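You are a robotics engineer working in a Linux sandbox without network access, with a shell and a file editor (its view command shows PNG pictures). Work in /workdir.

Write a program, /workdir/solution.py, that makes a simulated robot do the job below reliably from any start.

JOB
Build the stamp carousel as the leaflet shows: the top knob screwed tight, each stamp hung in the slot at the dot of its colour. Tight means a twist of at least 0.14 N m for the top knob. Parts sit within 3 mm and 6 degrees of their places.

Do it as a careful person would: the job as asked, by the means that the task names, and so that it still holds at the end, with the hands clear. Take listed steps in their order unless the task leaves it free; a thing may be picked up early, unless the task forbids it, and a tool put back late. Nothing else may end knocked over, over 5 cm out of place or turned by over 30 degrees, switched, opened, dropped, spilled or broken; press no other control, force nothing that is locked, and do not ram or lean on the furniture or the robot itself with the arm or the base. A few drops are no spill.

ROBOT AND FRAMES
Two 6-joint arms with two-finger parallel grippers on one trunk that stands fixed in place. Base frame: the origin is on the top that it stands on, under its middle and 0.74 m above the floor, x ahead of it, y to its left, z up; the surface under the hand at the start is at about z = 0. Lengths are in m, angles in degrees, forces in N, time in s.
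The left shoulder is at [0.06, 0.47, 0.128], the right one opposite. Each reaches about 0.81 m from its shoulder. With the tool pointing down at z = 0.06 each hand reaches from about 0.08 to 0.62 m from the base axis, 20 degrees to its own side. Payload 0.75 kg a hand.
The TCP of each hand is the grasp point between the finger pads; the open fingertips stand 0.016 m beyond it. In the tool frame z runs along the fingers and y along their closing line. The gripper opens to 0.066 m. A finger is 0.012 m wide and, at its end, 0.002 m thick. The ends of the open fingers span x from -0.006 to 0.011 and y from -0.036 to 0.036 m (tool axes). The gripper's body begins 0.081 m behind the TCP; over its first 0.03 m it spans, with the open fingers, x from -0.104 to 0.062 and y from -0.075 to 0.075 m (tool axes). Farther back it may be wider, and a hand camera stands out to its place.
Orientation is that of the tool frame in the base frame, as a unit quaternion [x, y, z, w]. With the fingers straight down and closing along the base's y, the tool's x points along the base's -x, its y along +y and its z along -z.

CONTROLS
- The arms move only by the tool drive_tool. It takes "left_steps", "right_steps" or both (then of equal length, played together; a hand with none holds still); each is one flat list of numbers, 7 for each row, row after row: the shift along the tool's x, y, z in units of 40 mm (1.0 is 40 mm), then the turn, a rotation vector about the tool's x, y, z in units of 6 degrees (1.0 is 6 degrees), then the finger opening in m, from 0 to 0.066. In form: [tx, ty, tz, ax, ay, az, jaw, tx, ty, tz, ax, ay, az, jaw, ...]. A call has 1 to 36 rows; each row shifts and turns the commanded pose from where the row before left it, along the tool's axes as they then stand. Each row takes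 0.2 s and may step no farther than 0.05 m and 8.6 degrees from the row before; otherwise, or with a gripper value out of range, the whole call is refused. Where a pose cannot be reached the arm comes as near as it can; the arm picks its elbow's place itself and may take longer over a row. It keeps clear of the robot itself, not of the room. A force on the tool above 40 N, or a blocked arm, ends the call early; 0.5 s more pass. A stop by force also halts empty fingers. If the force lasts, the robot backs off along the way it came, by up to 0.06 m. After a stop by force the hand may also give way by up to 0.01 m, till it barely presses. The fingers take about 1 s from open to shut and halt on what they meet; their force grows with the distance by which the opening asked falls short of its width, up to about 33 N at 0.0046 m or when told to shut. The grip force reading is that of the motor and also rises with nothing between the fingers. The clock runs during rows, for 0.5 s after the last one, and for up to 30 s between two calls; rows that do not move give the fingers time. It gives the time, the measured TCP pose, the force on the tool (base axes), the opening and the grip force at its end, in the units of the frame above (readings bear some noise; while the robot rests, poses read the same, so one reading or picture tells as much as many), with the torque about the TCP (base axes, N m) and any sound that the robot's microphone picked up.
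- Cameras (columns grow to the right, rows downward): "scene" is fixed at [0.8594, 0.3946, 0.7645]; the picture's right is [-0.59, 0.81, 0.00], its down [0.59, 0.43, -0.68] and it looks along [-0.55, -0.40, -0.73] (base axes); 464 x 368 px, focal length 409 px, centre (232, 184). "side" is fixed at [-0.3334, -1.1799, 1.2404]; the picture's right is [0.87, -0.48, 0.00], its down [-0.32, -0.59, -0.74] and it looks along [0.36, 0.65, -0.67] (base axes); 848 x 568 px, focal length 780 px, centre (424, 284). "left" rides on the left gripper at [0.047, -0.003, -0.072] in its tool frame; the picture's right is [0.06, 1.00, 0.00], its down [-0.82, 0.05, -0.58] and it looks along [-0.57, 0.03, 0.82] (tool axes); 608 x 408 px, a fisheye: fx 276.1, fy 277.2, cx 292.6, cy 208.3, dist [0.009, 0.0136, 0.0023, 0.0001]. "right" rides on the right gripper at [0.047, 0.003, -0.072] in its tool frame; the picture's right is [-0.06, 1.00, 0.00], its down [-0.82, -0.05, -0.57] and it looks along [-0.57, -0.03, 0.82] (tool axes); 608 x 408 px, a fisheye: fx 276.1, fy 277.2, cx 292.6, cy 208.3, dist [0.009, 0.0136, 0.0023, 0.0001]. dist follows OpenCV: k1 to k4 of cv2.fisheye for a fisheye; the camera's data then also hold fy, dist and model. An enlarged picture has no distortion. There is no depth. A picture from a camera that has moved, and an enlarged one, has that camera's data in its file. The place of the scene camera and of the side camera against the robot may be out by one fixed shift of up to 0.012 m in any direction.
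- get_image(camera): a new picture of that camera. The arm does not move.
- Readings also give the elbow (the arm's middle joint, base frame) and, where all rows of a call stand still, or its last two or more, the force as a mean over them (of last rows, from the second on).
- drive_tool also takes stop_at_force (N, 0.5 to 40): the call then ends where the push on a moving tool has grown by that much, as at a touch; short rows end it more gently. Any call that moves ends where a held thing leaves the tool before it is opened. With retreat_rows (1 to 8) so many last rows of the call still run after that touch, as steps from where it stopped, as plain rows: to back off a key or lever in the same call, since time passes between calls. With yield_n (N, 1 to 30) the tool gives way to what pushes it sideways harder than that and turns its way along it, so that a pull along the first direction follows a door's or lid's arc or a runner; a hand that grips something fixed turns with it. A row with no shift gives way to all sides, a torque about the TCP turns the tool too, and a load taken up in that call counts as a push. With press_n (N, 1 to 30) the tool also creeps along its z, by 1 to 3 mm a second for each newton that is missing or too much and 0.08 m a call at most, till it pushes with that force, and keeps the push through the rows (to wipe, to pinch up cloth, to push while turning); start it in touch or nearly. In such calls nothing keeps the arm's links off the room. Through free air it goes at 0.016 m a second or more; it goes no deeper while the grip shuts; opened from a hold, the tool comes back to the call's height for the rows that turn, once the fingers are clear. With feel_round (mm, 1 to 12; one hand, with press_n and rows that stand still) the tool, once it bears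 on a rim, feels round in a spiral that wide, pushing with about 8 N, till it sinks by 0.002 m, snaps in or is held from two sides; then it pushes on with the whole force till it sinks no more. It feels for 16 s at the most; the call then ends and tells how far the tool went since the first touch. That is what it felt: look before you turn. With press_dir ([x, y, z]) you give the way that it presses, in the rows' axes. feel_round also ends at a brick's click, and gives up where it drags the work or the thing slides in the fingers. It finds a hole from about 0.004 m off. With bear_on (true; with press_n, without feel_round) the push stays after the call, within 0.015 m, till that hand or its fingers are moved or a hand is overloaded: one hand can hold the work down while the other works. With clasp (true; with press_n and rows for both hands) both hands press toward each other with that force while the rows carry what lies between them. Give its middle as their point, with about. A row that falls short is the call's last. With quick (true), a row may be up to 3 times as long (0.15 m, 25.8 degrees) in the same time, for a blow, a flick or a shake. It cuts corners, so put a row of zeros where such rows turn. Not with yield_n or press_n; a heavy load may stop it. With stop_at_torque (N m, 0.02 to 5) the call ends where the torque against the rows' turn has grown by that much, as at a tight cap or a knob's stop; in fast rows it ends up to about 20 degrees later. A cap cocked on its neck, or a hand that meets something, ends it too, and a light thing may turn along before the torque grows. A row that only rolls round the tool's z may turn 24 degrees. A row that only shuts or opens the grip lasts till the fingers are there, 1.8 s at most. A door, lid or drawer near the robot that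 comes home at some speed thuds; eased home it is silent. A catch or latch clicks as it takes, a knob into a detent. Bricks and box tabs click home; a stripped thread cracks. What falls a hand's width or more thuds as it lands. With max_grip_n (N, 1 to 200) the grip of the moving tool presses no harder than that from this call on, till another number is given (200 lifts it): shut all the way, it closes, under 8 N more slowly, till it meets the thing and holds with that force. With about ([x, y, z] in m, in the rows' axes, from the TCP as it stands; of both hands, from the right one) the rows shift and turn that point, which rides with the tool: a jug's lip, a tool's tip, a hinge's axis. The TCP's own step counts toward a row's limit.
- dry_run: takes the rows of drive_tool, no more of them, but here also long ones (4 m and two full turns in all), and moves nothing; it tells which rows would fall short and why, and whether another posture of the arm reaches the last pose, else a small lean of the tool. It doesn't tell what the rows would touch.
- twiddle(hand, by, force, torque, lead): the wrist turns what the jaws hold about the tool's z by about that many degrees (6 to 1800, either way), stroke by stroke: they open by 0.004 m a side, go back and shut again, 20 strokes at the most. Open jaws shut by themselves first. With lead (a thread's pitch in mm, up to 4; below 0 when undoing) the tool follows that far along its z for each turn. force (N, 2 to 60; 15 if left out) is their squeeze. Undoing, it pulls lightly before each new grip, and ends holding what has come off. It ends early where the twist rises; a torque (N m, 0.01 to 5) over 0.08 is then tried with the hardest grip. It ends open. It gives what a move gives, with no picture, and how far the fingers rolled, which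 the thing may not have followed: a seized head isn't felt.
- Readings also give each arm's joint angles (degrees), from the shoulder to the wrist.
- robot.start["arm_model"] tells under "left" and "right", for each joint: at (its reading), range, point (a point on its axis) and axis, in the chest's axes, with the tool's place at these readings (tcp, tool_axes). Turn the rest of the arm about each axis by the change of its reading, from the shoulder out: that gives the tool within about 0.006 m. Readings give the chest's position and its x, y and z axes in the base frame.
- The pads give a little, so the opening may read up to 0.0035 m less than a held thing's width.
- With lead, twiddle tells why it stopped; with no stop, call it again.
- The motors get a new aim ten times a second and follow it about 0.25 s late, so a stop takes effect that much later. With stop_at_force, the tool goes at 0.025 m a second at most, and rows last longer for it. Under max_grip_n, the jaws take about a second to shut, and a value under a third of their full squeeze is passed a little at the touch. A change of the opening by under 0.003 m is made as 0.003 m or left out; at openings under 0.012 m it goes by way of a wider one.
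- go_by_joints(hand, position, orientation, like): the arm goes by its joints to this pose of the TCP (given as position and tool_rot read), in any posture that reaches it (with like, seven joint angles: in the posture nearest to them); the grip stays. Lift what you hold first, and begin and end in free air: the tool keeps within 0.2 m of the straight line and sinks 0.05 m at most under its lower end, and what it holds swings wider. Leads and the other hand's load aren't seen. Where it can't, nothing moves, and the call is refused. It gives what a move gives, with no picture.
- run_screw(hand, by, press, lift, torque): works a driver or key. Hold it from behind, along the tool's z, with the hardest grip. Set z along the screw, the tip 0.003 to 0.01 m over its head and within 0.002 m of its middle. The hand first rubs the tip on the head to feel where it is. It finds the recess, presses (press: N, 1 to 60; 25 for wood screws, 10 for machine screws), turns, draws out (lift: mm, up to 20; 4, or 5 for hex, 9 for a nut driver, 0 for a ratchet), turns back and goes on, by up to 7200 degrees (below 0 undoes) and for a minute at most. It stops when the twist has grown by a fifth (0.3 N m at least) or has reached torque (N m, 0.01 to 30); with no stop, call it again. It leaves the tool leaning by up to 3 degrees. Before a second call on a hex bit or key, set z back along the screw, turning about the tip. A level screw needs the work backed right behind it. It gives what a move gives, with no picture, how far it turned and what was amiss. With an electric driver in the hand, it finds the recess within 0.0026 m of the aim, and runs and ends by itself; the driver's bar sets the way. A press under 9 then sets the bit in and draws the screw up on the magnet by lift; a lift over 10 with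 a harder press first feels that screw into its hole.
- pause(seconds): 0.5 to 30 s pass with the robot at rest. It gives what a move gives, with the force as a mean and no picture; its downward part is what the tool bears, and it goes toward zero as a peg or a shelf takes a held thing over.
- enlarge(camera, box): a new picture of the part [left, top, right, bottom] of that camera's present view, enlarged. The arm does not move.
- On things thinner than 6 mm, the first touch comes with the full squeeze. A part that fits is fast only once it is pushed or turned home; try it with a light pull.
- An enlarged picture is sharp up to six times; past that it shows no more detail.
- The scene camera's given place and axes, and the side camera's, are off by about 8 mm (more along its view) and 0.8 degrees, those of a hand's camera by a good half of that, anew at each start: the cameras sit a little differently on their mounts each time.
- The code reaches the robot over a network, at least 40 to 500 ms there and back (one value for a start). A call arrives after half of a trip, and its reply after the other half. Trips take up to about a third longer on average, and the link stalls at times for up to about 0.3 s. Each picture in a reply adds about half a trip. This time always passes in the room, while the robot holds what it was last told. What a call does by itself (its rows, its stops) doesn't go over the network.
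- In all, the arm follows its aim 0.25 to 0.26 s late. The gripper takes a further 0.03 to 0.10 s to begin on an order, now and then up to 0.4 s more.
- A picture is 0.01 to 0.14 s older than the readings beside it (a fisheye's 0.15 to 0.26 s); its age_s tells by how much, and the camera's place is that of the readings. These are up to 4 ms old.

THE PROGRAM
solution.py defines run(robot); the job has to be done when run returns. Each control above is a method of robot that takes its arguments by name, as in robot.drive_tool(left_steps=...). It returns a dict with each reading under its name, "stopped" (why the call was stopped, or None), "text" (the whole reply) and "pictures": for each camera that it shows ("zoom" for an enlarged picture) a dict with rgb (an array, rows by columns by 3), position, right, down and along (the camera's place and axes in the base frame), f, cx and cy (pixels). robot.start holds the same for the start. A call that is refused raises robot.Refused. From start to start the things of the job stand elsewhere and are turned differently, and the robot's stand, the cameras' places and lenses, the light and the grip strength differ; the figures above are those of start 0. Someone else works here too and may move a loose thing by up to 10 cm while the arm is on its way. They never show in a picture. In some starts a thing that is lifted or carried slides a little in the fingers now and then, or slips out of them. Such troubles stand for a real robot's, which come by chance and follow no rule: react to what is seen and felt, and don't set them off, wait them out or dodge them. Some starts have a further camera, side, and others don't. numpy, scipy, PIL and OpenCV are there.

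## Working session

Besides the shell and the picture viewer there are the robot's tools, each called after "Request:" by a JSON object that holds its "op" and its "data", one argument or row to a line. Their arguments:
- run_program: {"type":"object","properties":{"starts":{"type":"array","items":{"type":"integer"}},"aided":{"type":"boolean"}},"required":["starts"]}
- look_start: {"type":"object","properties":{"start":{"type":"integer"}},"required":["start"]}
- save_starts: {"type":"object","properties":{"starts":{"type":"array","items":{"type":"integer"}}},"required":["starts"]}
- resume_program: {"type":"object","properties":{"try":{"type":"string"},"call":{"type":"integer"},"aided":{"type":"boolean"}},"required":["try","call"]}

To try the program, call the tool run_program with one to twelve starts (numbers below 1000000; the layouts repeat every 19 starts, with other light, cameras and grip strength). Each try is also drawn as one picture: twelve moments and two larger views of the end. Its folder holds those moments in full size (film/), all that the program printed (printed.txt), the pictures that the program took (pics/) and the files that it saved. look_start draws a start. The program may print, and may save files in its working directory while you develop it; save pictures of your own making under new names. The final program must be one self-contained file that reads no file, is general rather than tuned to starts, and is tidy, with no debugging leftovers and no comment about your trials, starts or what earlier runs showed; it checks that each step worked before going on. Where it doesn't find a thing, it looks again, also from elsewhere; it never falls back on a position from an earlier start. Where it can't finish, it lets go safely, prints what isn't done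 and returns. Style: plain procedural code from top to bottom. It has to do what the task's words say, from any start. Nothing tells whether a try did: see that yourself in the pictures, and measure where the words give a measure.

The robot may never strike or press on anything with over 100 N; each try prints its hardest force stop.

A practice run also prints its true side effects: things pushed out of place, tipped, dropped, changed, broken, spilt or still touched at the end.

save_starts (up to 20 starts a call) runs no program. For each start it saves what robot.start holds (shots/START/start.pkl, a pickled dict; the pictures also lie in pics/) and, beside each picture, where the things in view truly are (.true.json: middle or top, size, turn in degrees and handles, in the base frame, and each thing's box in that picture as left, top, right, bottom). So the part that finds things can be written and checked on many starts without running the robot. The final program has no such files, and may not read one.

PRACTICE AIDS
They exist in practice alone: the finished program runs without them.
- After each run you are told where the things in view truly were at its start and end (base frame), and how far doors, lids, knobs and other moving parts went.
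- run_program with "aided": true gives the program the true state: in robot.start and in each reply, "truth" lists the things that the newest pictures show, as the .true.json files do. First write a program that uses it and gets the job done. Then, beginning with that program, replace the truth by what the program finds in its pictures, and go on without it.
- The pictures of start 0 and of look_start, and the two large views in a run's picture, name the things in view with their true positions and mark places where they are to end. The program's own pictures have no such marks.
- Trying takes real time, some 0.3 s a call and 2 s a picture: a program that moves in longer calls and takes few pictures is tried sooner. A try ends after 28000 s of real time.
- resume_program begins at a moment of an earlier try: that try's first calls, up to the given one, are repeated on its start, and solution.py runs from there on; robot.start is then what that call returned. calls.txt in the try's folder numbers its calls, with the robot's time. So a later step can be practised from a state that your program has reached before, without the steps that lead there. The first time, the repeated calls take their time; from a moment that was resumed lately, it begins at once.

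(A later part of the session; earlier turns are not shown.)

```bash
cd /workdir && cat src/l_steps.py
```

```text
# ---------------------------------------------------------------- the steps of the leaflet

STROKE = 280 * DEG
TIGHT, WRIST_FRICTION = 0.14, 0.07  # N m


def spot_cost(spot):
    """How ill a spot suits the carousel: both hands should reach it, with room all round for hanging stamps."""
    names = [name for name in WORLD if name != 'foot' and name not in FITTED and name not in BOARDS]
    way = np.linspace(WORLD['foot'][:3, 3], spot, 12)
    gaps = np.minimum(distances(way + EZ * 0.01, names) - 0.01, [off_board(point) for point in way])
    around = min(distances(spot + np.outer([0.02, 0.06, 0.1], EZ), names))
    right, left = (np.linalg.norm((spot - shoulder(hand))[:2]) for hand in ('right', 'left'))
    shortfalls = np.array([0.12 - around, 0.228 - np.linalg.norm(spot), right - 0.465, 0.7 * (left - 0.545)])
    return np.inf if gaps.min() < min(gaps[0], 0.07) else np.linalg.norm(np.maximum(shortfalls, 0))


def set_foot(robot):
    """Slides the foot, with most of its weight taken, to where both hands can work on it."""
    spots = [np.array([x, y, 0]) for x in np.arange(0.18, 0.36, 0.005) for y in np.arange(-0.12, 0.08, 0.005)]
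    spot = min(spots, key=lambda spot: spot_cost(spot) + 0.01 * np.linalg.norm(spot - WORLD['foot'][:3, 3]))
    if spot_cost(WORLD['foot'][:3, 3]) <= spot_cost(spot) + 0.012:
        return
    ways = ways_to_hold('foot', WORLD['foot'])
    grip = cheapest(ways, ways_to_hold('foot', pose(spot)))[1]
    if grip is None:
        return
    if not grasp(robot, 'foot', grip, ways[grip][1]):
        raise Trouble('the foot has moved')
    hand = grip[0]
    start = tool_now(hand)
    end = pose(spot - frame_of('foot')[:3, 3]) @ start
    for tool in (pose(EZ * 0.016) @ start, pose(EZ * 0.016) @ end, end):
        slide(robot, hand, tool, 0.008, learn=False)
    let_go(robot, hand)
    move_carousel(WORLD['foot'][:3, 3])
    check_carousel(robot, hand)


def rod_lookouts(hand, over):
    """Two tool poses near this one from which the rod's tip shows past the load and the fingers, at a wide angle."""
    arm, spheres, spots = ARMS[hand], carried_spheres(hand), []
    view = dict(arm['lens'], hand=hand, q=arm['q'], width=arm['width'])
    place_camera(view)
    view['clear'] = cv2.erode(without(view, [arm['load']])['clear'], np.ones((13, 13), np.uint8))
    for gap in (0.018, 0.03, 0.045):
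        for shift in ring(HULLS[arm['load']][:, 0].max() + gap, -0.045 * (arm['load'] == 'plate'), 36)[0]:
            q, view['camera'] = joints_for(hand, pose(shift) @ over), pose(shift) @ over @ arm['mount']
            sight = unit(apply(WORLD['foot'], EZ * ROD_TIP) - view['camera'][:3, 3])
            if q is not None and sight @ view['camera'][:3, 2] > 0.5 and \
                    shown_edges(view, 'tip', WORLD['foot'])[3] == 1 and room(hand, q, spheres, WORLD) > 0.01:
                spots.append((shift, sight, np.linalg.norm(shift) + 0.01 * strain(q)))
    if len(spots) < 2:
        raise Trouble('the rod cannot be seen past the ' + arm['load'])

    def cost(pair):
        shifts, sights, efforts = zip(*pair)
        return 0.06 / (np.linalg.norm(np.cross(*sights)) + 0.01) + np.linalg.norm(sum(shifts)) + sum(efforts)

    tools = [pose(shift) @ over for shift, _, _ in min(combinations(spots, 2), key=cost)]
    return sorted(tools, key=lambda tool: np.linalg.norm((tool - tool_now(hand))[:3, 3]))


def find_rod(robot, hand, over):
    """Looks at the rod's tip from two sides and returns where it is."""
    views = []
    for tool in rod_lookouts(hand, over):
        travel(robot, hand, tool)
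        view = look_closely(robot, hand, apply(WORLD['foot'], EZ * 0.16), 0.018)
        views.append(without(view, [ARMS[hand]['load']]))
    fits = [fit('tip', pose(shift) @ WORLD['foot'], views, (3, 3, 2), 0.01, (*NARROW, 0.4, 0.3))
            for shift in np.vstack([np.zeros(3), np.eye(3), -np.eye(3)]) * 2 * MM]
    frame = max(fits, key=lambda frame: quality('tip', frame, views))
    if quality('tip', frame, views) < 0.5:
        raise Trouble('the rod is not where it was')
    move_carousel(frame[:3, 3])
    return apply(frame, EZ * ROD_TIP)


def hover_over_rod(robot, hand):
    """Brings the load over the rod, and returns the tool's pose there and the rod's tip."""
    arm = ARMS[hand]
    tool = threading_pose(hand, arm['load'], arm['held'])[1]
    if tool is None:
        raise Trouble('the %s cannot be fitted in this grip' % arm['load'])
    tip = pose(find_rod(robot, hand, aligned(hand, tool, pose(apply(WORLD['foot'], EZ * (ROD_TIP + 0.02))))))
    travel(robot, hand, pose(EZ * 0.016) @ aligned(hand, tool, tip))
    check_load(robot, hand)
    slide(robot, hand, pose(EZ * 0.008) @ aligned(hand, tool, tip))
    arm['way_out'] = pose(EZ * 0.02) @ aligned(hand, tool, tip)
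    return tool, tip


def load_height(hand):
    return frame_of(ARMS[hand]['load'])[2, 3]


def catch_rod(robot, hand, tool, tip):
    """Lowers the load until its bore takes the rod; where it sits on the tip, it is tried again a little aside."""
    for aside in [np.zeros(3)] * 2 + list(ring(1.2 * MM, 0, 7)[0][[0, 3, 6, 2, 5, 1, 4]]):
        settle(robot, hand, pose(aside + EZ * 0.003) @ aligned(hand, tool, tip), 0.8 * MM)
        slide(robot, hand, pose(aside - EZ * 0.007) @ aligned(hand, tool, tip), 0.004, learn=False)
        check_load(robot, hand)
        if load_height(hand) < tip[2, 3] - 0.0032:
            return
        slide(robot, hand, pose(aside + EZ * 0.007) @ aligned(hand, tool, tip), learn=False)
    raise Trouble('the %s does not go over the rod' % ARMS[hand]['load'])


def lower_on_rod(robot, hand, tool, tip, height, enough):
    """Lowers the load along the rod toward a height, until it is low enough; where it catches, the hand feels round."""
    arm = ARMS[hand]
    for _ in range(5):
        if load_height(hand) < enough:
            return
        path = straight_path(hand, tool_now(hand), aligned(hand, tool, pose((*tip[:2, 3], height))), 0.006)
        if path is None:
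            break
        if follow(robot, hand, path, False, stop_at_force=14)['stopped']:
            aim_is_lost(hand)
        check_load(robot, hand)
        if load_height(hand) >= enough:
            send(robot, hand, [arm['aim']] * 3, press_n=5, feel_round=2, press_dir=(-tool_now(hand)[2, :3]).tolist())
            synchronise(robot, hand)
            check_load(robot, hand)
            if load_height(hand) < THREAD_END - 0.003:
                tip[:2, 3] = frame_of(arm['load'])[:2, 3]
    raise Trouble('the %s sticks on the rod' % arm['load'])


def inspect(robot, hand, name):
    """Looks at a part that has been let go on the carousel, and counts it as fitted if it is in its place."""
    if name != 'plate':
        check_carousel(robot, hand)
    note_part(name, [look_at(robot, hand, name, WORLD[name])])


def thread_on(robot, name):
    """Slips a part over the rod and lowers it onto the one below."""
    hand = bring(robot, name)
    tool, tip = hover_over_rod(robot, hand)
    catch_rod(robot, hand, tool, tip)
    lower_on_rod(robot, hand, tool, tip, THREAD_END - 0.008, THREAD_END - 0.0025)
    lower_on_rod(robot, hand, tool, tip, SEATS[name] - 0.002, SEATS[name] + 0.006)
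    let_go(robot, hand)
    inspect(robot, hand, name)


def roll(robot, hand, angle, pace, **options):
    """Turns the tool about its own z, by about pace a row."""
    arm, count = ARMS[hand], int(abs(angle) / pace) + 1
    row = [0, 0, 0, 0, 0, angle / count / (6 * DEG), arm['jaw']]
    reply = robot.drive_tool(**{hand + '_steps': row * count}, **options)
    take_readings(reply, hand)
    arm['order'] = arm['order'] - np.eye(6)[5] * SIDE[hand] * angle
    arm['aim'] = arm['aim'] @ turn(EZ * angle)
    if reply['stopped']:
        synchronise(robot, hand)
    return reply


def stroke_left(hand):
    """How far the wrist can still turn clockwise."""
    return STROKE / 2 + SIDE[hand] * ARMS[hand]['q'][5]


def find_knob(robot, hand):
    """Measures where the knob stands on the rod."""
    view = look_at(robot, hand, 'knob', WORLD['knob'])
    frame = fit('knob', level(WORLD['knob'], WORLD['knob'][2, 3]), [view], (6, 6, 3), 0.3, (*WIDE, 0.5))
    if not recognised('knob', frame, [view]):
        raise Trouble('the knob is not where it was')
    WORLD['knob'] = level(frame, frame[2, 3])
    move_carousel(frame[:3, 3])


def regrip_knob(robot, hand):
    """Winds the open fingers back and shuts them on the knob, right over the rod and bearing lightly on it."""
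    set_jaw(robot, hand, opening_for('knob'))
    roll(robot, hand, stroke_left(hand) - STROKE, 23 * DEG)
    find_knob(robot, hand)
    ARMS[hand]['held'] = hold('knob', 0)
    goal = aligned(hand, tool_now(hand), WORLD['knob'])
    for _ in range(8):
        if np.all(np.abs((inverse(goal) @ tool_now(hand))[:3, 3]) < np.array([0.6, 1.0, 2.0]) * MM):
            break
        slide(robot, hand, goal)
    set_jaw(robot, hand, 0.0)
    if not still_held(hand):
        raise Trouble('the fingers missed the knob')
    slide(robot, hand, pose(-EZ * 0.003) @ tool_now(hand), learn=False)


def tighten(robot, hand):
    """Runs the knob down stroke by stroke and then twists it tight."""
    for _ in range(16):
        resists = roll(robot, hand, stroke_left(hand), 8 * DEG, stop_at_torque=0.1)['stopped']
        regrip_knob(robot, hand)
        if resists and WORLD['knob'][2, 3] < SEATS['knob'] + 2 * MM:
            twist = 0
            for _ in range(9):
                twist = max(twist, roll(robot, hand, 5 * DEG, DEG)[hand + '_torque'][2])
                if twist > TIGHT + 2 * WRIST_FRICTION:
                    break
            if twist > TIGHT + WRIST_FRICTION:
                return
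    raise Trouble('the knob does not come tight')


def screw_on(robot, name):
    """Sets the knob on the rod, unless it is there already, and screws it tight."""
    if is_on_carousel(name):
        hand = grasp_from_above(robot, name, 0)
    else:
        hand = bring(robot, name)
        catch_rod(robot, hand, *hover_over_rod(robot, hand))
    WORLD[name] = frame_of(name)
    ARMS[hand].update(load=None, way_out=None)
    tighten(robot, hand)
    FITTED.append(name)
    back_off(robot, hand)
    check_carousel(robot, hand)


def along_slot(hand, tool, slot, out, rise):
    """The tool's pose that holds the stamp so far outside and above the place in a slot."""
    place = place_of(slot)
    return pose(place[:3, 0] * out + EZ * rise) @ aligned(hand, tool, place)


def look_in_slot(robot, hand, slot):
    """Measures the plate and the held stamp, of which only the head shows while its neck is in a slot."""
    arm = ARMS[hand]
    view = load_view(robot, hand)
    held = fit('head', arm['held'], [view], (2, 0.7, 2), 0.3, (*NARROW, 0.5))
    if edge_support(view, 'head', held)[0] < 0.5:
        raise Trouble('the %s stamp has slipped in the fingers' % arm['load'])
    arm['held'] = held
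    check_carousel(robot, hand)
    arm['way_out'] = along_slot(hand, tool_now(hand), slot, SLOT_RUN, SLOT_RISE)


def enter_slot(robot, hand, slot):
    """Brings the held stamp's neck into a slot."""
    arm = ARMS[hand]
    tool = hanging_pose(hand, arm['load'], place_of(slot), arm['held'])[1]
    if tool is None:
        raise Trouble('the %s stamp cannot be hung in this grip' % arm['load'])
    travel(robot, hand, along_slot(hand, tool, slot, SLOT_RUN, SLOT_RISE))
    check_load(robot, hand)
    check_carousel(robot, hand)
    outer, near, inner = (along_slot(hand, tool, slot, out, SLOT_RISE) for out in (SLOT_RUN, 0.028, 0.004))
    if np.linalg.norm((outer - tool_now(hand))[:3, 3]) > 0.02:
        raise Trouble('the carousel has moved')
    arm['way_out'] = outer
    slide(robot, hand, near, 0.007)
    slide(robot, hand, inner, 0.007, learn=False)


def turn_plate(robot, hand, angle):
    """Turns the plate by the neck of the held stamp."""
    if angle != 0:
        spins = [WORLD['foot'] @ turn(EZ * angle * f) @ inverse(WORLD['foot']) for f in eased(4 + int(abs(angle) / (3 * DEG)))]
        path = [joints_for(hand, spin @ tool_now(hand)) for spin in spins]
        if any(q is None for q in path):
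            raise Trouble('the %s hand cannot turn the plate' % hand)
        run_path(robot, hand, path, False)
        WORLD['plate'], ARMS[hand]['way_out'] = spins[-1] @ WORLD['plate'], spins[-1] @ ARMS[hand]['way_out']
        move_carousel(WORLD['foot'][:3, 3])


def leave(robot, hand):
    """Takes the load back out of the carousel."""
    if ARMS[hand]['way_out'] is not None:
        slide(robot, hand, ARMS[hand]['way_out'], learn=False)
        ARMS[hand]['way_out'] = None


def reach_slot(robot, hand, name):
    """Brings the held stamp's neck into its slot. A slot that is not handy is turned nearer by way of another."""
    for _ in range(7):
        _, slot, angle = next_turn(hand, name, ARMS[hand]['held'])
        enter_slot(robot, hand, slot)
        turn_plate(robot, hand, angle)
        if slot == name:
            return
        look_in_slot(robot, hand, slot)
        leave(robot, hand)
    raise Trouble('the plate does not turn')


def hang(robot, name):
    """Hangs a stamp in the slot at its dot. One that hangs badly is set right."""
    if is_on_carousel(name):
        hand = grasp_from_above(robot, name, 45 * DEG)
        ARMS[hand]['way_out'] = along_slot(hand, tool_now(hand), name, SLOT_RUN, SLOT_RISE)
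        slide(robot, hand, pose(EZ * 0.006) @ tool_now(hand), learn=False)
    else:
        hand = bring(robot, name)
        reach_slot(robot, hand, name)
    for _ in range(4):
        look_in_slot(robot, hand, name)
        if (inverse(place_of(name)) @ frame_of(name) @ pose(EZ * HEAD_UNDERSIDE))[0, 3] < 0.7 * MM:
            break
        slide(robot, hand, along_slot(hand, tool_now(hand), name, -1.2 * MM, 0.005), 0.007, learn=False)
    slide(robot, hand, along_slot(hand, tool_now(hand), name, -0.8 * MM, -0.5 * MM), 0.007, learn=False)
    let_go(robot, hand)
    inspect(robot, hand, name)
```

```bash
cd /workdir && cat src/m_run.py src/i_carousel.py
```

```text
# ---------------------------------------------------------------- the job

ATTEMPTS = 7


def lower_and_let_go(robot, hand):
    """Lowers the load right where it is, until it bears on something."""
    tool = tool_now(hand)
    path = straight_path(hand, tool, pose(-EZ * apply(tool, carried_spheres(hand)[:, :3])[:, 2].min()) @ tool, 0.01)
    if path and follow(robot, hand, path, False, stop_at_force=14)['stopped']:
        aim_is_lost(hand)
    let_go(robot, hand)


def set_aside(robot, hand):
    """Puts the load down on the nearest free spot that its grip allows, or where it came from."""
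    arm = ARMS[hand]
    name = arm['load']
    if name != 'foot':
        measure_load(robot, hand)
        spots = sorted(free_spots(name), key=lambda spot: np.linalg.norm(spot - tool_now(hand)[:3, 3]))
        rests = [pose(spot) for spot in spots] + [arm['source']]
        if name != 'plate':
            rests += [lying_at(name, spot, heading) for spot in spots[:4] for heading in np.arange(8) * 45 * DEG]
        for rest in rests:
            tool = best_pose(hand, name, arm['part'], rest, arm['held'])[1]
            if tool is not None and route(hand, pose(LIFT) @ tool):
                put_down(robot, hand, rest)
                return
    lower_and_let_go(robot, hand)


def free_hands(robot):
    """Backs out of the work, puts down what is held and takes both hands out of the way."""
    for hand, arm in ARMS.items():
        if arm['load'] and not still_held(hand):
            arm.update(load=None, way_out=None)
        if arm['jaw'] == 0 and not arm['load']:
            set_jaw(robot, hand, opening_for(arm['part']))
            slide(robot, hand, raised(hand, tool_now(hand), tool_now(hand)[2, 3] + 0.03))
        leave(robot, hand)
        if arm['load']:
            set_aside(robot, hand)
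        if route(hand, parking_pose(hand)) is None:
            slide(robot, hand, raised(hand, tool_now(hand), 0.28))
        park(robot, hand)


def view_from_above(robot, hand):
    """A picture of the whole carousel, placed by its plate, or None."""
    park(robot, other_hand(hand))
    ARMS[hand]['jaw'] = OPEN
    outward = unit((WORLD['foot'][:3, 3] - shoulder(hand)) * [1, 1, 0])
    for back, height, pitch in ((0.075, 0.27, 15), (0.1, 0.25, 8), (0.13, 0.24, 0), (0.17, 0.24, -8)):
        path = route(hand, pointing_down(apply(WORLD['foot'], EZ * height) - back * outward,
                                         np.arctan2(outward[1], outward[0]), pitch * DEG))
        if path:
            run_path(robot, hand, path, True)
            view = look_closely(robot, hand, WORLD['plate'][:3, 3], 0.095)
            plate = locate_carousel(WORLD['plate'], [view])
            if plate is not None:
                return without(dict(view, camera=WORLD['plate'] @ inverse(plate) @ view['camera']), ['dish', 'knob'])
    return None


def check_stamps(robot):
    """Looks down on the carousel from both sides; a stamp that has left its place no longer counts as fitted."""
    unchecked = [name for name in STAMPS if name in FITTED]
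    for hand in sorted(SIDE, key=lambda hand: not ARMS[hand]['busy']):
        view = view_from_above(robot, hand) if unchecked else None
        for name in [name for name in unchecked if view and edge_support(view, 'head', place_of(name))[1] > 0.95]:
            unchecked.remove(name)
            FITTED.remove(name)
            note_part(name, [view])


def carry_out(robot, name):
    """Does the leaflet's step for one part. After a mishap it frees the hands, looks again and starts afresh."""
    step = hang if name in STAMPS else screw_on if name == 'knob' else thread_on
    for attempt in range(ATTEMPTS):
        try:
            if attempt or name not in WORLD or 'foot' not in WORLD or any(arm['jaw'] == 0 for arm in ARMS.values()):
                free_hands(robot)
                look_again(robot, name, attempt)
            if 'plate' not in FITTED and (attempt or not FITTED) and not is_on_carousel(name):
                set_foot(robot)
            if name not in FITTED:
                step(robot, name)
            if name in FITTED:
                return True
            print('The %s is not in its place yet.' % name)
        except (Trouble, robot.Refused) as trouble:
            print('Trying again:', trouble)
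    return False


def build(robot):
    raise_hands(robot)
    survey(robot)
    if not all(carry_out(robot, name) for name in STACK):
        return
    hung = STAMPS
    for _ in range(3):
        hung = [name for name in hung if name in FITTED or carry_out(robot, name)]
        if any(arm['jaw'] == 0 for arm in ARMS.values()):
            free_hands(robot)
        check_stamps(robot)
        if all(name in FITTED for name in hung):
            return


def run(robot):
    for stage in (build, free_hands):
        try:
            stage(robot)
        except (Trouble, robot.Refused) as trouble:
            print('Stopped:', trouble)
    undone = [name for name in STACK + STAMPS if name not in FITTED]
    print('Not fitted: ' + ', '.join(undone) if undone else 'The carousel is built.')
# ---------------------------------------------------------------- the carousel

SEATS = {'column': 0.02, 'bearing': 0.08, 'plate': 0.09, 'collar': 0.114, 'dish': 0.134, 'knob': 0.155}
HANG_RADIUS, HEAD_UNDERSIDE = 0.0618, 0.044
FITTED = []  # The parts that are on the carousel.
SLOTS = {}  # For each stamp, the number of its slot, counted from the plate's x.


def slot_place(plate, heading):
    """The pose of a stamp that hangs at this angle from the plate's x."""
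    return plate @ turn(EZ * heading) @ pose((HANG_RADIUS, 0, PLATE_THICKNESS - HEAD_UNDERSIDE))


def place_of(name):
    if name in STAMPS:
        return slot_place(WORLD['plate'], SLOTS[name] * 45 * DEG)
    place = pose((*WORLD['foot'][:2, 3], SEATS[name]))
    return place @ pose(rotation=WORLD[name][:3, :3]) if name == 'plate' and name in FITTED else place


def move_carousel(point):
    """Notes that the rod stands at this point, with everything that is on it."""
    WORLD['foot'] = pose((*point[:2], 0))
    for name in FITTED:
        WORLD[name] = place_of(name)


def dot_misses(plate, views):
    """For each stamp and slot, how far the dot's colour is from the stamp's; zero where no view shows the dot."""
    misses = np.zeros((len(STAMPS), 8))
    for slot, dot in enumerate(dot_middles()):
        shown = []
        for view in views:
            pixels = project(view, apply(plate, ring(3.5 * MM, 0, 10)[0] + dot))
            shown += list(tints(view, pixels)[sample(view['clear'], pixels) > 0.9])
        if len(shown) > 5:
            misses[:, slot] = [np.log(1 + paint_miss(name, np.median(shown, axis=0))) for name in STAMPS]
    return misses


def read_dots(views):
    """Notes which slot is whose. Until all its dots have been seen, the plate counts as not found."""
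    misses = dot_misses(WORLD['plate'], best_views(views, 'plate', WORLD['plate']))
    if misses.any(0).all():
        SLOTS.update(zip(STAMPS, linear_sum_assignment(misses)[1]))
    else:
        del WORLD['plate']


def fit_plate(guess, views):
    """The pose of the plate on the rod. It has turned by whole slots only if its dots clearly say so."""
    fits = [fit('plate', guess @ turn(EZ * angle * DEG), views, (8, 8, 2), (1.5, 1.5, 10), WIDE)
            for angle in (0, -11, 11, 22)]
    plate = max(fits, key=lambda frame: evidence('plate', frame, views))
    plate = plate @ turn(EZ * np.round(difference(plate, guess)[5] / (45 * DEG)) * 45 * DEG)
    misses = dot_misses(plate, views)
    costs = [sum(misses[k, (SLOTS[name] + step) % 8] for k, name in enumerate(STAMPS)) + 4 * (step > 0) for step in range(8)]
    return plate @ turn(EZ * np.argmin(costs) * 45 * DEG)


def base_part():
    """The part by which the carousel is best seen from above."""
    return 'plate' if 'plate' in FITTED else 'foot'


def locate_carousel(guess, views):
    """Fits the carousel near the guess and notes where it is. Returns its base part's pose, or None."""
    name = base_part()
    hiding = FITTED[3:] if name == 'plate' else FITTED
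    if np.linalg.norm(guess[:3, 3] - WORLD[name][:3, 3]) > 0.01:
        hiding = []
    views = [without(view, hiding + [arm['load'] for arm in ARMS.values() if arm['load']]) for view in views]
    frame = fit_plate(guess, views) if name == 'plate' else fit(name, guess, views, (10, 10, 1.5), 0.5, WIDE)
    supports, shares = np.transpose([edge_support(view, name, frame) for view in views])
    if supports @ shares < 0.45 * max(shares.sum(), 0.1):
        return None
    WORLD[name] = frame
    move_carousel(frame[:3, 3])
    return frame


def check_carousel(robot, hand):
    frame = locate_carousel(WORLD[base_part()], [look(robot, hand)])
    if frame is None:
        raise Trouble('the carousel is not where it was')
    return frame


def seen_on_carousel(name, views):
    """The part's pose if the views show it on the rod or in its slot, else None."""
    place = place_of(name)
    if name in STAMPS:
        shape, shift = 'head', (4, 4, 0.7)
        guesses = [place @ pose((out * MM, aside * MM, 0)) for out in (-2, 0, 3, 6, 10, 15) for aside in (-1, 1)]
    else:
        shape, shift = name, (1, 1, 4)
        guesses = [pose(EZ * rise) @ place for rise in np.arange(0, ROD_TIP - place[2, 3], 0.005)]
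    if name == 'plate':
        guesses = [guess @ turn(EZ * angle * DEG) for guess in guesses[::2] for angle in range(0, 45, 9)]
    frame = max((fit(shape, guess, views, shift, 1.5, NARROW) for guess in guesses),
                key=lambda frame: quality(shape, frame, views))
    if not recognised(name, frame, views, shape):
        return None
    return fit_plate(frame, views) if name == 'plate' else frame


def is_on_carousel(name):
    return name in WORLD and middle(name, WORLD[name])[2] > 0.048 and \
        np.linalg.norm((WORLD[name] - WORLD['foot'])[:2, 3]) < (0.085 if name in STAMPS else 0.006)


def note_part(name, views):
    """Notes where on the carousel the views show the part, and counts it as fitted if that is its place."""
    frame = seen_on_carousel(name, views)
    if frame is None:
        if is_on_carousel(name):
            del WORLD[name]
        return
    WORLD[name] = frame
    height = EZ * HEAD_UNDERSIDE * (name in STAMPS)
    miss = apply(inverse(place_of(name)) @ frame, height) - height
    if np.abs(miss).max() < 3.2 * MM and miss[0 if name in STAMPS else 2] < 2.2 * MM and name != 'knob':
        WORLD[name] = level(frame, frame[2, 3])
        FITTED.append(name)
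        move_carousel(WORLD['foot'][:3, 3])
```

```bash
cd /workdir && cat src/g_room.py src/h_survey.py
```

```text
# ---------------------------------------------------------------- room to move

WORLD = {}  # The pose of each thing that is known and not in a hand.
LOOSE_THINGS_TOP = 0.09

# Cylinders (radius, bottom, top) in mm that enclose each thing.
HULLS = {name: np.array(parts) * MM for name, parts in {
    'foot': [(60, 0, 13), (40, 0, 16), (15, 0, 18), (4, 0, 167)], 'column': [(11, 0, 60)], 'bearing': [(16, 0, 10)],
    'plate': [(80, 0, 7), (13, 0, 24)], 'collar': [(10, 0, 20)], 'dish': [(27, 0, 16), (8, 0, 20)],
    'knob': [(9, 0, 6), (15, 6, 22)], 'stamp': [(15, 0, 16), (4.5, 0, 64), (12, 44, 64)]}.items()}


def frame_of(name):
    for hand, arm in ARMS.items():
        if arm['load'] == name:
            return tool_now(hand) @ arm['held']
    return WORLD[name]


def outside(*excesses):
    """Signed distance from a shape that is bounded in several directions at right angles."""
    excesses = np.array(excesses)
    return np.linalg.norm(np.maximum(excesses, 0), axis=0) + np.minimum(excesses.max(0), 0)


def distances(points, names):
    """How far each point is from the nearest of these things."""
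    result = np.ones(len(points))
    for name in names:
        x, y, z = apply(inverse(WORLD[name]), points).T
        if name in BOARDS:
            gaps = [outside(np.abs(x) - BOARDS[name][0], np.abs(y) - BOARDS[name][1], z - BOARD_TOP)]
        elif name == 'leaflet':
            before = (z * LEAFLET_LEAN - (x + LEAFLET_DEPTH / 2) * LEAFLET_HEIGHT) / np.hypot(LEAFLET_LEAN, LEAFLET_HEIGHT)
            gaps = [outside(np.max([before, z - LEAFLET_HEIGHT, x - LEAFLET_DEPTH / 2], axis=0),
                            np.abs(y) - LEAFLET_WIDTH / 2) - 6 * MM]
        else:
            gaps = [outside(np.hypot(x, y) - radius, np.maximum(bottom - z, z - top))
                    for radius, bottom, top in HULLS[kind(name)]]
        result = np.min([result] + gaps, axis=0)
    return result


def hand_spheres(width):
    """Middles (tool frame) and radii of spheres that cover the fingers, the gripper's body and its camera."""
    sections = np.array([(16, -1, 9, 0, 2), (-15, -13, 15, 3, 16), (-55, -23, 18, 9, 33), (-80, -25, 20, 9, 40)])
    spheres = []
    for z in (16, 10, 3, -5, -15, -27, -40, -55, -70):
        x_low, x_high, y_in, y_out = (np.interp(-z, -sections[:, 0], column) for column in sections.T[1:])
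        spheres += [(x, side * (y + width / 2 / MM), z, 0) for x in np.linspace(x_low, x_high, 3)
                    for y in (y_in, y_out) for side in (1, -1)]
    spheres += [(x, y, z, 10) for x in np.linspace(-94, 52, 9) for y in np.linspace(-65, 65, 8) for z in (-91, -115)
                if z == -91 or abs(y) > 60 or x < -90 or x > 50]
    spheres += [(47, 0, -76, 16), (0, 0, -150, 55), (0, 0, -200, 45)]
    return np.array(spheres) * MM


def load_spheres(name, held):
    points = np.vstack([ring(r, height, max(8, int(r / 0.002)))[0] for radius, bottom, top in HULLS[kind(name)]
                        for r in np.arange(radius, 0.003, -0.013)
                        for height in np.linspace(bottom, top, 2 + int((top - bottom) / 0.015))])
    return np.column_stack([apply(held, points), np.zeros(len(points))])


def robot_distances(points):
    """Distances from the trunk and the arms' stands."""
    gaps = [np.hypot(points[:, 0], points[:, 1]) - 0.062]
    for hand in SIDE:
        away = np.linalg.norm(points[:, :2] - shoulder(hand)[:2], axis=1)
        gaps += [outside(away - 0.105, points[:, 2] - 0.025), outside(away - 0.075, points[:, 2] - 0.18)]
    return np.min(gaps, axis=0)


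def room(hand, q, spheres, names):
    """The least gap between the arm, at these readings, and the table, the robot and the named things."""
    tool = true_tool(hand, q)
    forearm = apply(links(hand, q)[1], np.outer([0.1, 0.17, 0.24], EX))
    points, radii = np.vstack([apply(tool, spheres[:, :3]), forearm]), np.r_[spheres[:, 3], np.full(3, 0.045)]
    near = [name for name in names if name == 'leaflet' or np.linalg.norm(WORLD[name][:2, 3] - tool[:2, 3]) < 0.3]
    return (np.min([distances(points, near), robot_distances(points), points[:, 2]], axis=0) - radii).min()


def carried_spheres(hand):
    arm = ARMS[hand]
    spheres = hand_spheres(max(arm['jaw'], arm['width']))
    return np.vstack([spheres, load_spheres(arm['load'], arm['held'])]) if arm['load'] else spheres


def raised(hand, tool, height):
    """The tool pose lifted to at least this height, drawn in toward the shoulder if need be."""
    inward = unit((shoulder(hand) - tool[:3, 3]) * [1, 1, 0])
    for drawn in (0, 0.03, 0.06, 0.1, 0.15, -0.05, -0.1) if height > tool[2, 3] else ():
        result = pose(EZ * (height - tool[2, 3]) + drawn * inward) @ tool
        if joints_for(hand, result) is not None:
            return result
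    return tool


def route(hand, goal):
    """Joint angles along a way up, over and down to the goal that keeps clear of everything, or None."""
    start, spheres = tool_now(hand), carried_spheres(hand)
    if joints_for(hand, goal) is None:
        return None
    gaps = [room(hand, q, spheres, WORLD) for q in (ARMS[hand]['q'], joints_for(hand, goal))]
    if gaps[1] < 0:
        return None

    def clear(path, margin):
        """Near its ends, a way may be as tight as they are."""
        for q in [a + f * (b - a) for a, b in zip(path, path[1:]) for f in (0.5, 1)]:
            aways = [np.linalg.norm((true_tool(hand, q) - tool)[:3, 3]) for tool in (start, goal)]
            wanted = [min(gap + 0.7 * away, max(gap, 0) + 4 * abs(margin) * away) - 2 * MM for gap, away in zip(gaps, aways)]
            if room(hand, q, spheres, WORLD) < min(margin, *wanted):
                return False
        return True

    least = max(start[2, 3], goal[2, 3]) - 5 * MM
    if np.linalg.norm(goal[:2, 3] - start[:2, 3]) > 0.06:
        least = max(least, LOOSE_THINGS_TOP + max(tool[2, 3] - apply(tool, spheres[:, :3])[:, 2].min()
                                                  for tool in (start, goal)))
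    ways = []
    for height in np.arange(least, 0.37, 0.04):
        first, second = raised(hand, start, height), raised(hand, goal, height)
        legs = [[] if first is start else straight_path(hand, start, first),
                swing_path(hand, ARMS[hand]['q'] if first is start else joints_for(hand, first), joints_for(hand, second)),
                [] if second is goal else straight_path(hand, second, goal)]
        if all(leg is not None for leg in legs):
            ways.append(legs)
    for margins in ((0.007, 0.02, 0.007), (min(gaps[0], 0.005) - 2 * MM, 0.01, min(gaps[1], 0.005) - 2 * MM)):
        for legs in ways:
            if all(map(clear, legs, margins)):
                return sum(legs, [])
    return None


def run_path(robot, hand, path, learn):
    if path is None:
        raise Trouble('there is no free way for the %s hand' % hand)
    stopped = follow(robot, hand, path, learn)['stopped']
    if stopped:
        aim_is_lost(hand)
        raise Trouble(stopped)


def travel(robot, hand, goal):
    run_path(robot, hand, route(hand, goal), True)


def slide(robot, hand, goal, stride=0.012, learn=True):
    """Moves slowly along a straight line and returns by how much the tool falls short."""
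    run_path(robot, hand, straight_path(hand, tool_now(hand), goal, stride), learn)
    return difference(tool_now(hand), goal)


def settle(robot, hand, goal, tolerance):
    """Slides to the goal, and again until the tool is over it within the tolerance."""
    for _ in range(4):
        short = slide(robot, hand, goal)
        if np.linalg.norm(short[:2]) < tolerance and abs(short[2]) < 1.5 * MM:
            break


def set_jaw(robot, hand, opening, **options):
    ARMS[hand]['jaw'] = opening
    return send(robot, hand, [ARMS[hand]['aim']] * 3, **options)


def strain(q):
    """A cost for postures near the ends of the joints' ranges or with a stretched arm."""
    return (np.maximum(0, np.r_[45 * DEG - q[2], q[2] - 150 * DEG, abs(q[3]) - 45 * DEG, 30 * DEG - q[4],
                                q[4] - 112 * DEG, abs(q[5]) - 120 * DEG] / (25 * DEG)) ** 2).sum() + 0.05 * abs(q[5])


# ---------------------------------------------------------------- looking round

# Tool x, y (toward the arm's own side), z, yaw and pitch for a look over one half of the table.
LOOKOUTS = ((0.17, 0.09, 0.31, -20, 0), (0.24, 0.17, 0.25, -55, 0), (0.31, 0.22, 0.31, -95, 0), (0.34, 0.33, 0.31, -90, 20),
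            (0.36, 0.30, 0.31, -165, 20), (0.24, 0.34, 0.31, 0, 20), (0.32, 0.20, 0.31, 70, 15))


def lookout(hand, x, y, z, yaw, pitch):
    return pointing_down((x, y * SIDE[hand], z), yaw * SIDE[hand] * DEG, pitch * DEG)


def parking_pose(hand):
    return lookout(hand, 0.27, 0.43, 0.31, -20, 0)


def park(robot, hand):
    if np.linalg.norm((tool_now(hand) - parking_pose(hand))[:3, 3]) > 0.03:
        travel(robot, hand, parking_pose(hand))


def raise_hands(robot):
    for hand in SIDE:
        set_up_arm(robot, hand)
        aim = ARMS[hand]['aim']
        inward = unit((shoulder(hand) - aim[:3, 3]) * [1, 1, 0])
        send(robot, hand, [pose(EZ * max(0, 0.3 - aim[2, 3]) + 0.1 * inward) @ aim])
        synchronise(robot, hand)
    for hand in SIDE:
        park(robot, hand)


def look_round(robot, hand, variation=0):
    """Pictures of the hand's half of the table; each variation takes them from other places."""
    park(robot, other_hand(hand))
    ARMS[hand]['jaw'] = OPEN
    views, shift = [], np.array([0.04, -0.04, 0, 25, 5]) * (0, 1, -1)[variation % 3]
    for spot in LOOKOUTS:
        path = route(hand, lookout(hand, *(spot + shift)))
        if path:
            run_path(robot, hand, path, True)
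            views.append(look(robot, hand))
    park(robot, hand)
    return views


def survey(robot):
    """Calibrates both arms and finds everything on the table."""
    views = []
    for hand in SIDE:
        own = look_round(robot, hand)
        calibrate_mount(hand, own)
        for view in own:
            place_camera(view)
        learn_table_colour(hand, own)
        views += own
    large = calibrate_roughly(views)
    find_all(views, ['foot'])
    for hand in SIDE:
        learn_table_colour(hand, views)
    find_all(views, SEARCH_ORDER)
    calibrate_finely(views, large)
    for name in WORLD:
        WORLD[name] = refine(name, WORLD[name], best_views(views, name, WORLD[name]))[1]
    if 'plate' in WORLD:
        read_dots(views)


def review(views, current):
    """Checks each thing against new pictures and looks for those that have gone; current is the part in work."""
    base = base_part()
    if 'foot' in WORLD and locate_carousel(WORLD[base], views) is None:
        guesses = candidates(plan_of(views, TABLE_AREA), base, 4)
        if not any(locate_carousel(guess, best_views(views, base, guess)) is not None for guess in guesses):
            return False
    if 'foot' in WORLD and current != 'foot' and current not in FITTED and (current in STACK or 'plate' in FITTED):
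        note_part(current, best_views(views, current, place_of(current)))
    for name in [name for name in STACK + STAMPS if name in WORLD and name not in FITTED and not is_on_carousel(name)]:
        showing = best_views(views, name, WORLD[name])
        if showing and np.linalg.norm(showing[0]['camera'][:2, 3] - WORLD[name][:2, 3]) < 0.25:
            merit, WORLD[name] = refine(name, WORLD[name], showing)
            if merit < 0.3:
                del WORLD[name]
    missing = [name for name in SEARCH_ORDER if name not in WORLD]
    find_all(views, missing)
    if 'plate' in WORLD and 'plate' not in FITTED and not is_on_carousel('plate') and 'plate' in missing:
        read_dots(views)
    return all(name in WORLD for name in ('foot', current))


def look_again(robot, current, variation):
    """Looks over the table, first with the hand that worked last, until the carousel and the part are found."""
    views = []
    for hand in sorted(SIDE, key=lambda hand: not ARMS[hand]['busy']):
        views += look_round(robot, hand, variation)
        if review(views, current):
            return
    raise Trouble('the %s cannot be found' % ('carousel' if current in WORLD else title(current)))
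```

```bash
cd /workdir && cat src/j_plan.py src/k_handle.py
```

```text
# ---------------------------------------------------------------- choosing grips

# Where the pads take each thing: height on its axis, radius there, how far the fingertips reach past, and how wide
# they open for it (mm). A stamp is taken by its head, or by its neck where it lies in a tight corner.
GRIPS = {part: np.array(grip) * MM for part, grip in {
    'foot': (95, 4, 8, 44), 'column': (56, 11, 7, 38), 'bearing': (6, 16, 5, 48), 'plate': (17.5, 13, 7, 42),
    'collar': (12, 10, 7, 36), 'dish': (10, 27, 7, 66), 'knob': (11, 15, 7, 46), 'stamp': (56, 12, 6, 40),
    'neck': (29, 4.5, 4.5, 21)}.items()}
SLIGHT_LEANS = np.array([0, -15, 15, -28, 28, -42, 42]) * DEG
STEEP_LEANS = np.array([-55, 55, -70, 70, -90, 90, -107, 107, -125, 125, -138, 138]) * DEG
EITHER_WAY_UP = ('column', 'bearing', 'collar')
STAND_OFF, LIFT, SLOT_RUN, SLOT_RISE = 0.06, EZ * 0.025, 0.042, 0.008


def hold(part, lean):
    """The thing's pose in the tool's frame when the fingers come at it leaning by this much from its axis."""
    height, _, depth, _ = GRIPS[part]
    if part != 'neck':
        to_end = height if abs(lean) < 90 * DEG else SECTIONS[part][:, 1].max() - height
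        depth = min(depth, (to_end - 0.8 * MM - 5 * MM * abs(np.sin(lean))) / max(abs(np.cos(lean)), 0.5))
    across = 0.0 if part == 'knob' and lean == 0 else 0.0038
    return pose((across, 0, 0.016 - depth)) @ turn(-EY * (np.pi + lean)) @ pose(-EZ * height)


def opening_for(part):
    return GRIPS[part][3]


def best_pose(hand, name, part, frame, held, shifts=(LIFT,), penalty=lambda tool: 0):
    """The cost and the pose of the tool that holds the thing at the frame most easily, in any spin about its axis.

    The tool must also be able to back off, and to take the thing along each of the shifts. A grip that has been
    taken already may do with less room than one that is being planned."""
    spheres, names = hand_spheres(opening_for(part)), [other for other in WORLD if other != name]
    if ARMS[hand]['load'] == name:
        spheres[:, 3] -= 1.8 * MM
    options = []
    for spin in np.arange(0, 360, 10) * DEG + np.arctan2(frame[2, 1], frame[2, 0]):
        tool = frame @ turn(EZ * spin) @ inverse(held)
        if abs(tool[2, 1]) < 0.52 and tool[2, 2] < -0.3 and joints_for(hand, tool) is not None:
            stops = [tool @ pose(-EZ * STAND_OFF * f) for f in (0, 0.3, 1)] + [pose(shift) @ tool for shift in shifts]
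            qs = [joints_for(hand, stop) for stop in stops]
            if all(q is not None for q in qs):
                options.append((max(strain(q) for q in qs) + 6 * tool[2, 1] ** 2 + penalty(tool), tool, qs))
    best = np.inf, None
    for cost, tool, qs in sorted(options, key=lambda option: option[0]):
        if cost < best[0] and room(hand, qs[0], spheres, names) > 0.3 * MM:
            points = np.vstack([apply(true_tool(hand, q), spheres[:, :3]) for q in qs[:2]])
            gaps = np.minimum(distances(points, [other for other in names if other not in BOARDS]), robot_distances(points))
            gap = (gaps - np.tile(spheres[:, 3], 2)).min()
            cost += max(0, 1 - gap / 0.012) ** 2
            if cost < best[0] and gap > 2 * MM and all(room(hand, q, spheres, names) > 1.5 * MM for q in qs[1:]):
                best = cost, tool
    return best


def hanging_pose(hand, name, place, held):
    """The cost and the pose of the tool that holds a stamp in a slot on the arm's side, with the camera outside."""
    facing = place[:3, 0] @ unit((shoulder(hand) - WORLD['foot'][:3, 3]) * [1, 1, 0])
    if facing < -0.1:
        return np.inf, None
    tool = place @ turn(EZ * (1.5 * np.pi - np.arctan2(held[1, 1], held[1, 0]))) @ inverse(held)
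    outer = pose(place[:3, 0] * SLOT_RUN + EZ * SLOT_RISE) @ tool
    qs = [joints_for(hand, stop) for stop in (tool, outer, tool @ pose(-EZ * STAND_OFF))]
    spheres = hand_spheres(opening_for('stamp'))
    if any(q is None for q in qs) or room(hand, qs[0], spheres, FITTED[:len(STACK)]) < 0:
        return np.inf, None
    gap = room(hand, qs[1], np.vstack([spheres, load_spheres(name, held)]),
               [other for other in WORLD if other not in (name, 'foot', *FITTED)])
    cost = max(map(strain, qs)) + 2 * max(0, 1 - gap / 0.022) ** 2 + (1 - facing) ** 2
    return (cost, tool) if gap > 0.008 else (np.inf, None)


def turn_costs(hand, name, held, count):
    """For so many places round the plate, the cost of entering a slot at one of them and turning it to another."""
    costs = np.array([hanging_pose(hand, name, slot_place(WORLD['plate'], 2 * np.pi * k / count), held)[0]
                      for k in range(count)])
    table = np.full((count, count), np.inf)
    for start in range(count):
        for step in range(-count // 4, count // 4 + 1):
            passed = costs[np.linspace(start, start + step, abs(step) + 1).round().astype(int) % count]
            table[start, (start + step) % count] = (passed[0] + passed.max() + passed[-1] + abs(step) / count) / 3
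    return table


def next_turn(hand, name, held, count=72):
    """The cost, the slot and the angle of the next turn of the plate, which is made with the held stamp's neck.

    Turns by other empty slots bring the stamp's own slot to the hand; a turn by its own brings the next one."""
    waiting = [name] + [other for other in STAMPS if other != name and not is_on_carousel(other)]
    table = turn_costs(hand, name, held, count)
    tables = [np.roll(table, -SLOTS[slot] * count // 8, (0, 1)) for slot in waiting]
    further = np.zeros(count)
    for own in (1, 0)[len(waiting) == 1:]:
        options = [tables[own] + np.minimum(further, 4)]
        for _ in range(6):
            further = np.min(options, axis=(0, 2))
            options[1:] = [other + 0.4 + further for other in tables[own + 1:]]
    first = np.array(options)[:, 0]
    slot, step = np.unravel_index(first.argmin(), first.shape)
    return first.min(), waiting[slot], ((step / count + 0.5) % 1 - 0.5) * 2 * np.pi


def threading_pose(hand, name, held):
    """The cost and the pose of the tool that holds a part in its place on the rod."""
    place = place_of(name)
    return best_pose(hand, name, name, place, held, [EZ * (ROD_TIP + 0.025 - place[2, 3])])


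def ways_to_fit(name):
    """The cost of each grip in which the part can be put in its place."""
    ways = {}
    for hand in SIDE:
        for lean in SLIGHT_LEANS[:1 if name == 'knob' else None]:
            held = hold(kind(name), lean)
            if name in STAMPS:
                cost = 0.3 * next_turn(hand, name, held, 32)[0] + abs(lean)
            else:
                cost = threading_pose(hand, name, held)[0]
            if np.isfinite(cost):
                ways[hand, kind(name), lean] = cost, None
    return ways


def free_spots(name):
    """A few roomy spots on the table or a board, well apart, where the thing can be put down."""
    radius = HULLS[kind(name)][:, 0].max()
    spots = np.array([(x, y, 0) for x in np.arange(0.14, 0.52, 0.015) for y in np.arange(-0.5, 0.51, 0.015)])
    names = [other for other in WORLD if other != name and other not in BOARDS]
    gaps = np.min([distances(spots + EZ * z, names) for z in (0.005, 0.05, 0.1)] + [robot_distances(spots) - 0.03], 0) - radius
    borders = np.array([off_board(spot) for spot in spots])
    reaches = np.hypot(spots[:, 0] - shoulder('left')[0], np.abs(spots[:, 1]) - shoulder('left')[1])
    merits = np.minimum(gaps, 0.08) + np.minimum(np.abs(borders), 0.05) - 0.3 * np.abs(reaches - 0.36)
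    result = []
    for k in np.argsort(-merits):
        if gaps[k] > 0.03 and abs(borders[k]) > radius + 0.02 and all(np.linalg.norm(spots[k] - s) > 0.12 for s in result):
            result.append(spots[k] + EZ * BOARD_TOP * (borders[k] < 0))
    return result[:10]


def lying_at(name, spot, heading):
    return resting(name, pose(spot) @ turn(EZ * heading) @ turn(EY * np.pi / 2)
                   @ pose(-EZ * SECTIONS[kind(name)][:, 1].max() / 2), spot[2])


def ways_to_hold(name, frame, shifts=(LIFT,)):
    """The cost and tool pose of each grip (hand, part, lean) that works on the thing at the frame."""
    hands = [hand for hand in SIDE if np.linalg.norm(frame[:3, 3] - shoulder(hand)) < 0.72]
    grips = [(hand, kind(name), lean) for hand in hands for lean in (*SLIGHT_LEANS, *STEEP_LEANS)]
    if name in STAMPS and is_lying(frame):
        grips += [(hand, 'neck', lean * DEG) for hand in hands for lean in (-90, 90, -107, 107)]
    ways = {grip: best_pose(grip[0], name, grip[1], frame, hold(*grip[1:]), shifts) for grip in grips}
    return {grip: way for grip, way in ways.items() if way[1] is not None}


def cheapest(first, second):
    """The cost and the grip of the easiest carry between two sets of ways."""
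    return min(((first[grip][0] + second[grip][0] + 0.3 * np.sin(grip[2]) ** 2 + 0.5 * (grip[1] == 'neck'), grip)
                for grip in first if grip in second), default=(np.inf, None))


def next_carry(name):
    """The next carry on the way to the part's place: its grip, the tool's pose for it, and the pose in which the
    part has to be put down for a new grip (None if this grip will do)."""
    onward = [(0.0, None, ways_to_fit(name))]
    if not onward[0][2]:
        raise Trouble('no hand reaches the place of the ' + title(name))
    starts = [WORLD[name]] + ([flipped(name, WORLD[name])] if name in EITHER_WAY_UP else [])
    starts = [(frame, ways_to_hold(name, frame)) for frame in starts]
    for stage in ('upright', 'lying', None):
        cost, frame, ways, grip, rest = min(
            ((further + carry[0], frame, ways, carry[1], rest) for frame, ways in starts
             for further, rest, there in onward for carry in [cheapest(ways, there)]), key=lambda option: option[0])
        if cost < (2.5 if stage == 'upright' else 3.5 if stage else np.inf):
            WORLD[name] = frame
            return grip, ways[grip][1], rest
        rests = []
        if stage == 'upright':
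            spots = free_spots(name)
            rests = [pose(spot) for spot in spots]
        elif stage == 'lying' and name != 'plate':
            near = sorted(spots, key=lambda spot: np.linalg.norm(spot - WORLD[name][:3, 3]))[:4]
            rests = [lying_at(name, spot, heading) for spot in near for heading in np.arange(8) * 45 * DEG]
        for rest in rests:
            ways = ways_to_hold(name, rest)
            onward.append((1.2 + min(further + cheapest(ways, there)[0] for further, _, there in onward), rest, ways))
    raise Trouble('there is no way to take the ' + title(name))


# ---------------------------------------------------------------- taking and setting down

def look_at(robot, hand, name, frame):
    if name in ('foot', 'plate'):
        return look(robot, hand)
    radius, height = SECTIONS[kind(name)].max(0)
    return look_closely(robot, hand, middle(name, frame), 1.15 * np.hypot(radius, height / 2) + 0.008)


def find_again(robot, hand, name):
    """Looks at a thing from near by and notes where it is."""
    view = look_at(robot, hand, name, WORLD[name])
    if name in STAMPS and is_on_carousel(name):
        frame = fit('head', WORLD[name], [view], (4, 4, 2), 0.3, WIDE)
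        found = recognised(name, frame, [view], 'head')
    else:
        merit, frame = refine(name, WORLD[name], [view])
        found = merit > 0.35 or quality(None, frame, [view], name) > 0.68
        if not found:
            merit, frame = find(plan_of([view], middle(name, WORLD[name])[:2] + [[-0.06], [0.06]]), name)
            found = merit > 0.5
    if not found:
        del WORLD[name]
        raise Trouble('the %s is not where it was' % title(name))
    WORLD[name] = frame


def approach(robot, hand, name, tool):
    """Brings the open fingers round a thing, looking at it on the way. Tells whether it lies as it seemed to."""
    travel(robot, hand, tool @ pose(-EZ * STAND_OFF))
    for distance in (0.024, 0.008):
        before = WORLD[name]
        find_again(robot, hand, name)
        shift, tilt = middle(name, WORLD[name]) - middle(name, before), np.cross(before[:3, 2], WORLD[name][:3, 2])
        centre = pose(middle(name, before))
        moved = nudge(centre, np.r_[shift, tilt]) @ inverse(centre) @ tool
        if np.linalg.norm(shift) > 0.007 or WORLD[name][:3, 2] @ before[:3, 2] < 0.985 or joints_for(hand, moved) is None:
            slide(robot, hand, tool @ pose(-EZ * STAND_OFF), 0.025)
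            return False
        tool = moved
        slide(robot, hand, tool @ pose(-EZ * distance))
    settle(robot, hand, tool, 1.5 * MM)
    return True


def still_held(hand):
    arm = ARMS[hand]
    return abs(arm['width'] + 2 * MM - 2 * GRIPS[arm['part']][1]) < 4 * MM


def slips(hand):
    """Poses in the tool's frame to which the load may have slid or turned between the pads."""
    arm = ARMS[hand]
    pads = pose(apply(arm['held'], EZ * GRIPS[arm['part']][0]))
    spins = (0, -8, 8, -16, 16, 23) if arm['load'] == 'plate' else (0,)
    tips = (0,) if arm['load'] == 'plate' else (0, -9, 9, -20, 20)
    return [pose(shift) @ pads @ turn(EY * tip * DEG) @ inverse(pads) @ arm['held'] @ turn(EZ * spin * DEG)
            for shift in np.array([(0, 0, 0), (0, 0, 5), (5, 0, 0), (-5, 0, 0)]) * MM for tip in tips for spin in spins]


def load_view(robot, hand):
    """A picture of the load, placed in the tool's frame."""
    name = ARMS[hand]['load']
    if not still_held(hand):
        raise Trouble('the %s is not in the fingers' % title(name))
    return dict(look_at(robot, hand, name, frame_of(name)), camera=ARMS[hand]['mount'])


def measure_load(robot, hand):
    """Measures how the thing sits in the fingers, and tells whether it could be made out."""
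    arm, view = ARMS[hand], load_view(robot, hand)

    def fitted(start):
        frame = fit(arm['load'], start, [view], (2, 0.7, 2), (2, 4, 4), (*NARROW, 0.5))
        return edge_support(view, arm['load'], frame)[0], evidence(arm['load'], frame, [view]), frame

    support, explained, held = fitted(arm['held'])
    if support < 0.75:
        better = [slip for slip in map(fitted, slips(hand)) if slip[0] > support + 0.13 and slip[1] > 1.1 * explained]
        support, explained, held = max(better, key=lambda slip: slip[0] * slip[1], default=(support, explained, held))
    if support > 0.35:
        arm['held'] = held
    return support > 0.35


def check_load(robot, hand):
    if not measure_load(robot, hand):
        raise Trouble('the %s sits badly in the fingers' % title(ARMS[hand]['load']))


def grasp(robot, name, grip, tool):
    """Takes hold of a thing, unless it turns out to lie otherwise than it seemed. Tells whether it did."""
    hand, part, _ = grip
    arm = ARMS[hand]
    park(robot, other_hand(hand))
    arm.update(part=part, jaw=opening_for(part), busy=True)
    ARMS[other_hand(hand)]['busy'] = False
    if not approach(robot, hand, name, tool):
        return False
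    held = inverse(tool_now(hand)) @ WORLD[name]
    set_jaw(robot, hand, 0.0)
    arm.update(load=name, source=WORLD.pop(name), held=pose(-EY * apply(held, EZ * GRIPS[part][0])) @ held)
    if not still_held(hand):
        let_go(robot, hand)
        raise Trouble('the fingers missed the ' + title(name))
    return True


def grasp_from_above(robot, name, most_lean):
    """Takes a part that is on the carousel, and returns the hand."""
    ways = ways_to_hold(name, WORLD[name], [EZ * 0.008])
    grip = cheapest(ways, {grip: way for grip, way in ways.items() if abs(grip[2]) <= most_lean})[1]
    if grip is None or not grasp(robot, name, grip, ways[grip][1]):
        raise Trouble('the %s cannot be taken where it is' % title(name))
    return grip[0]


def back_off(robot, hand):
    set_jaw(robot, hand, opening_for(ARMS[hand]['part']))
    slide(robot, hand, tool_now(hand) @ pose(-EZ * STAND_OFF), 0.025)


def let_go(robot, hand):
    arm = ARMS[hand]
    WORLD[arm['load']] = frame_of(arm['load'])
    arm.update(load=None, way_out=None)
    back_off(robot, hand)


def aligned(hand, tool, frame):
    """The pose nearest to this one in which the tool holds its load along the frame's axis, at its origin."""
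    load = tool @ ARMS[hand]['held']
    return pose(frame[:3, 3]) @ turn(np.cross(load[:3, 2], frame[:3, 2])) @ pose(-load[:3, 3]) @ tool


def put_down(robot, hand, rest):
    arm = ARMS[hand]
    tool = best_pose(hand, arm['load'], arm['part'], rest, arm['held'])[1]
    if tool is None:
        raise Trouble('the %s cannot be put down in this grip' % title(arm['load']))
    travel(robot, hand, pose(LIFT) @ tool)
    measure_load(robot, hand)
    tool = aligned(hand, tool, rest)
    slide(robot, hand, pose(EZ * 0.005) @ tool)
    slide(robot, hand, pose(-EZ * 0.7 * MM) @ tool, learn=False)
    let_go(robot, hand)


def bring(robot, name):
    """Takes the part, by as many new grips as it needs, and returns the hand that holds it ready."""
    for _ in range(8):
        grip, tool, rest = next_carry(name)
        hand = grip[0]
        if grasp(robot, name, grip, tool):
            slide(robot, hand, pose(LIFT) @ tool_now(hand))
            check_load(robot, hand)
            if rest is None:
                return hand
            put_down(robot, hand, rest)
    raise Trouble('the %s does not come into a good grip' % title(name))
```

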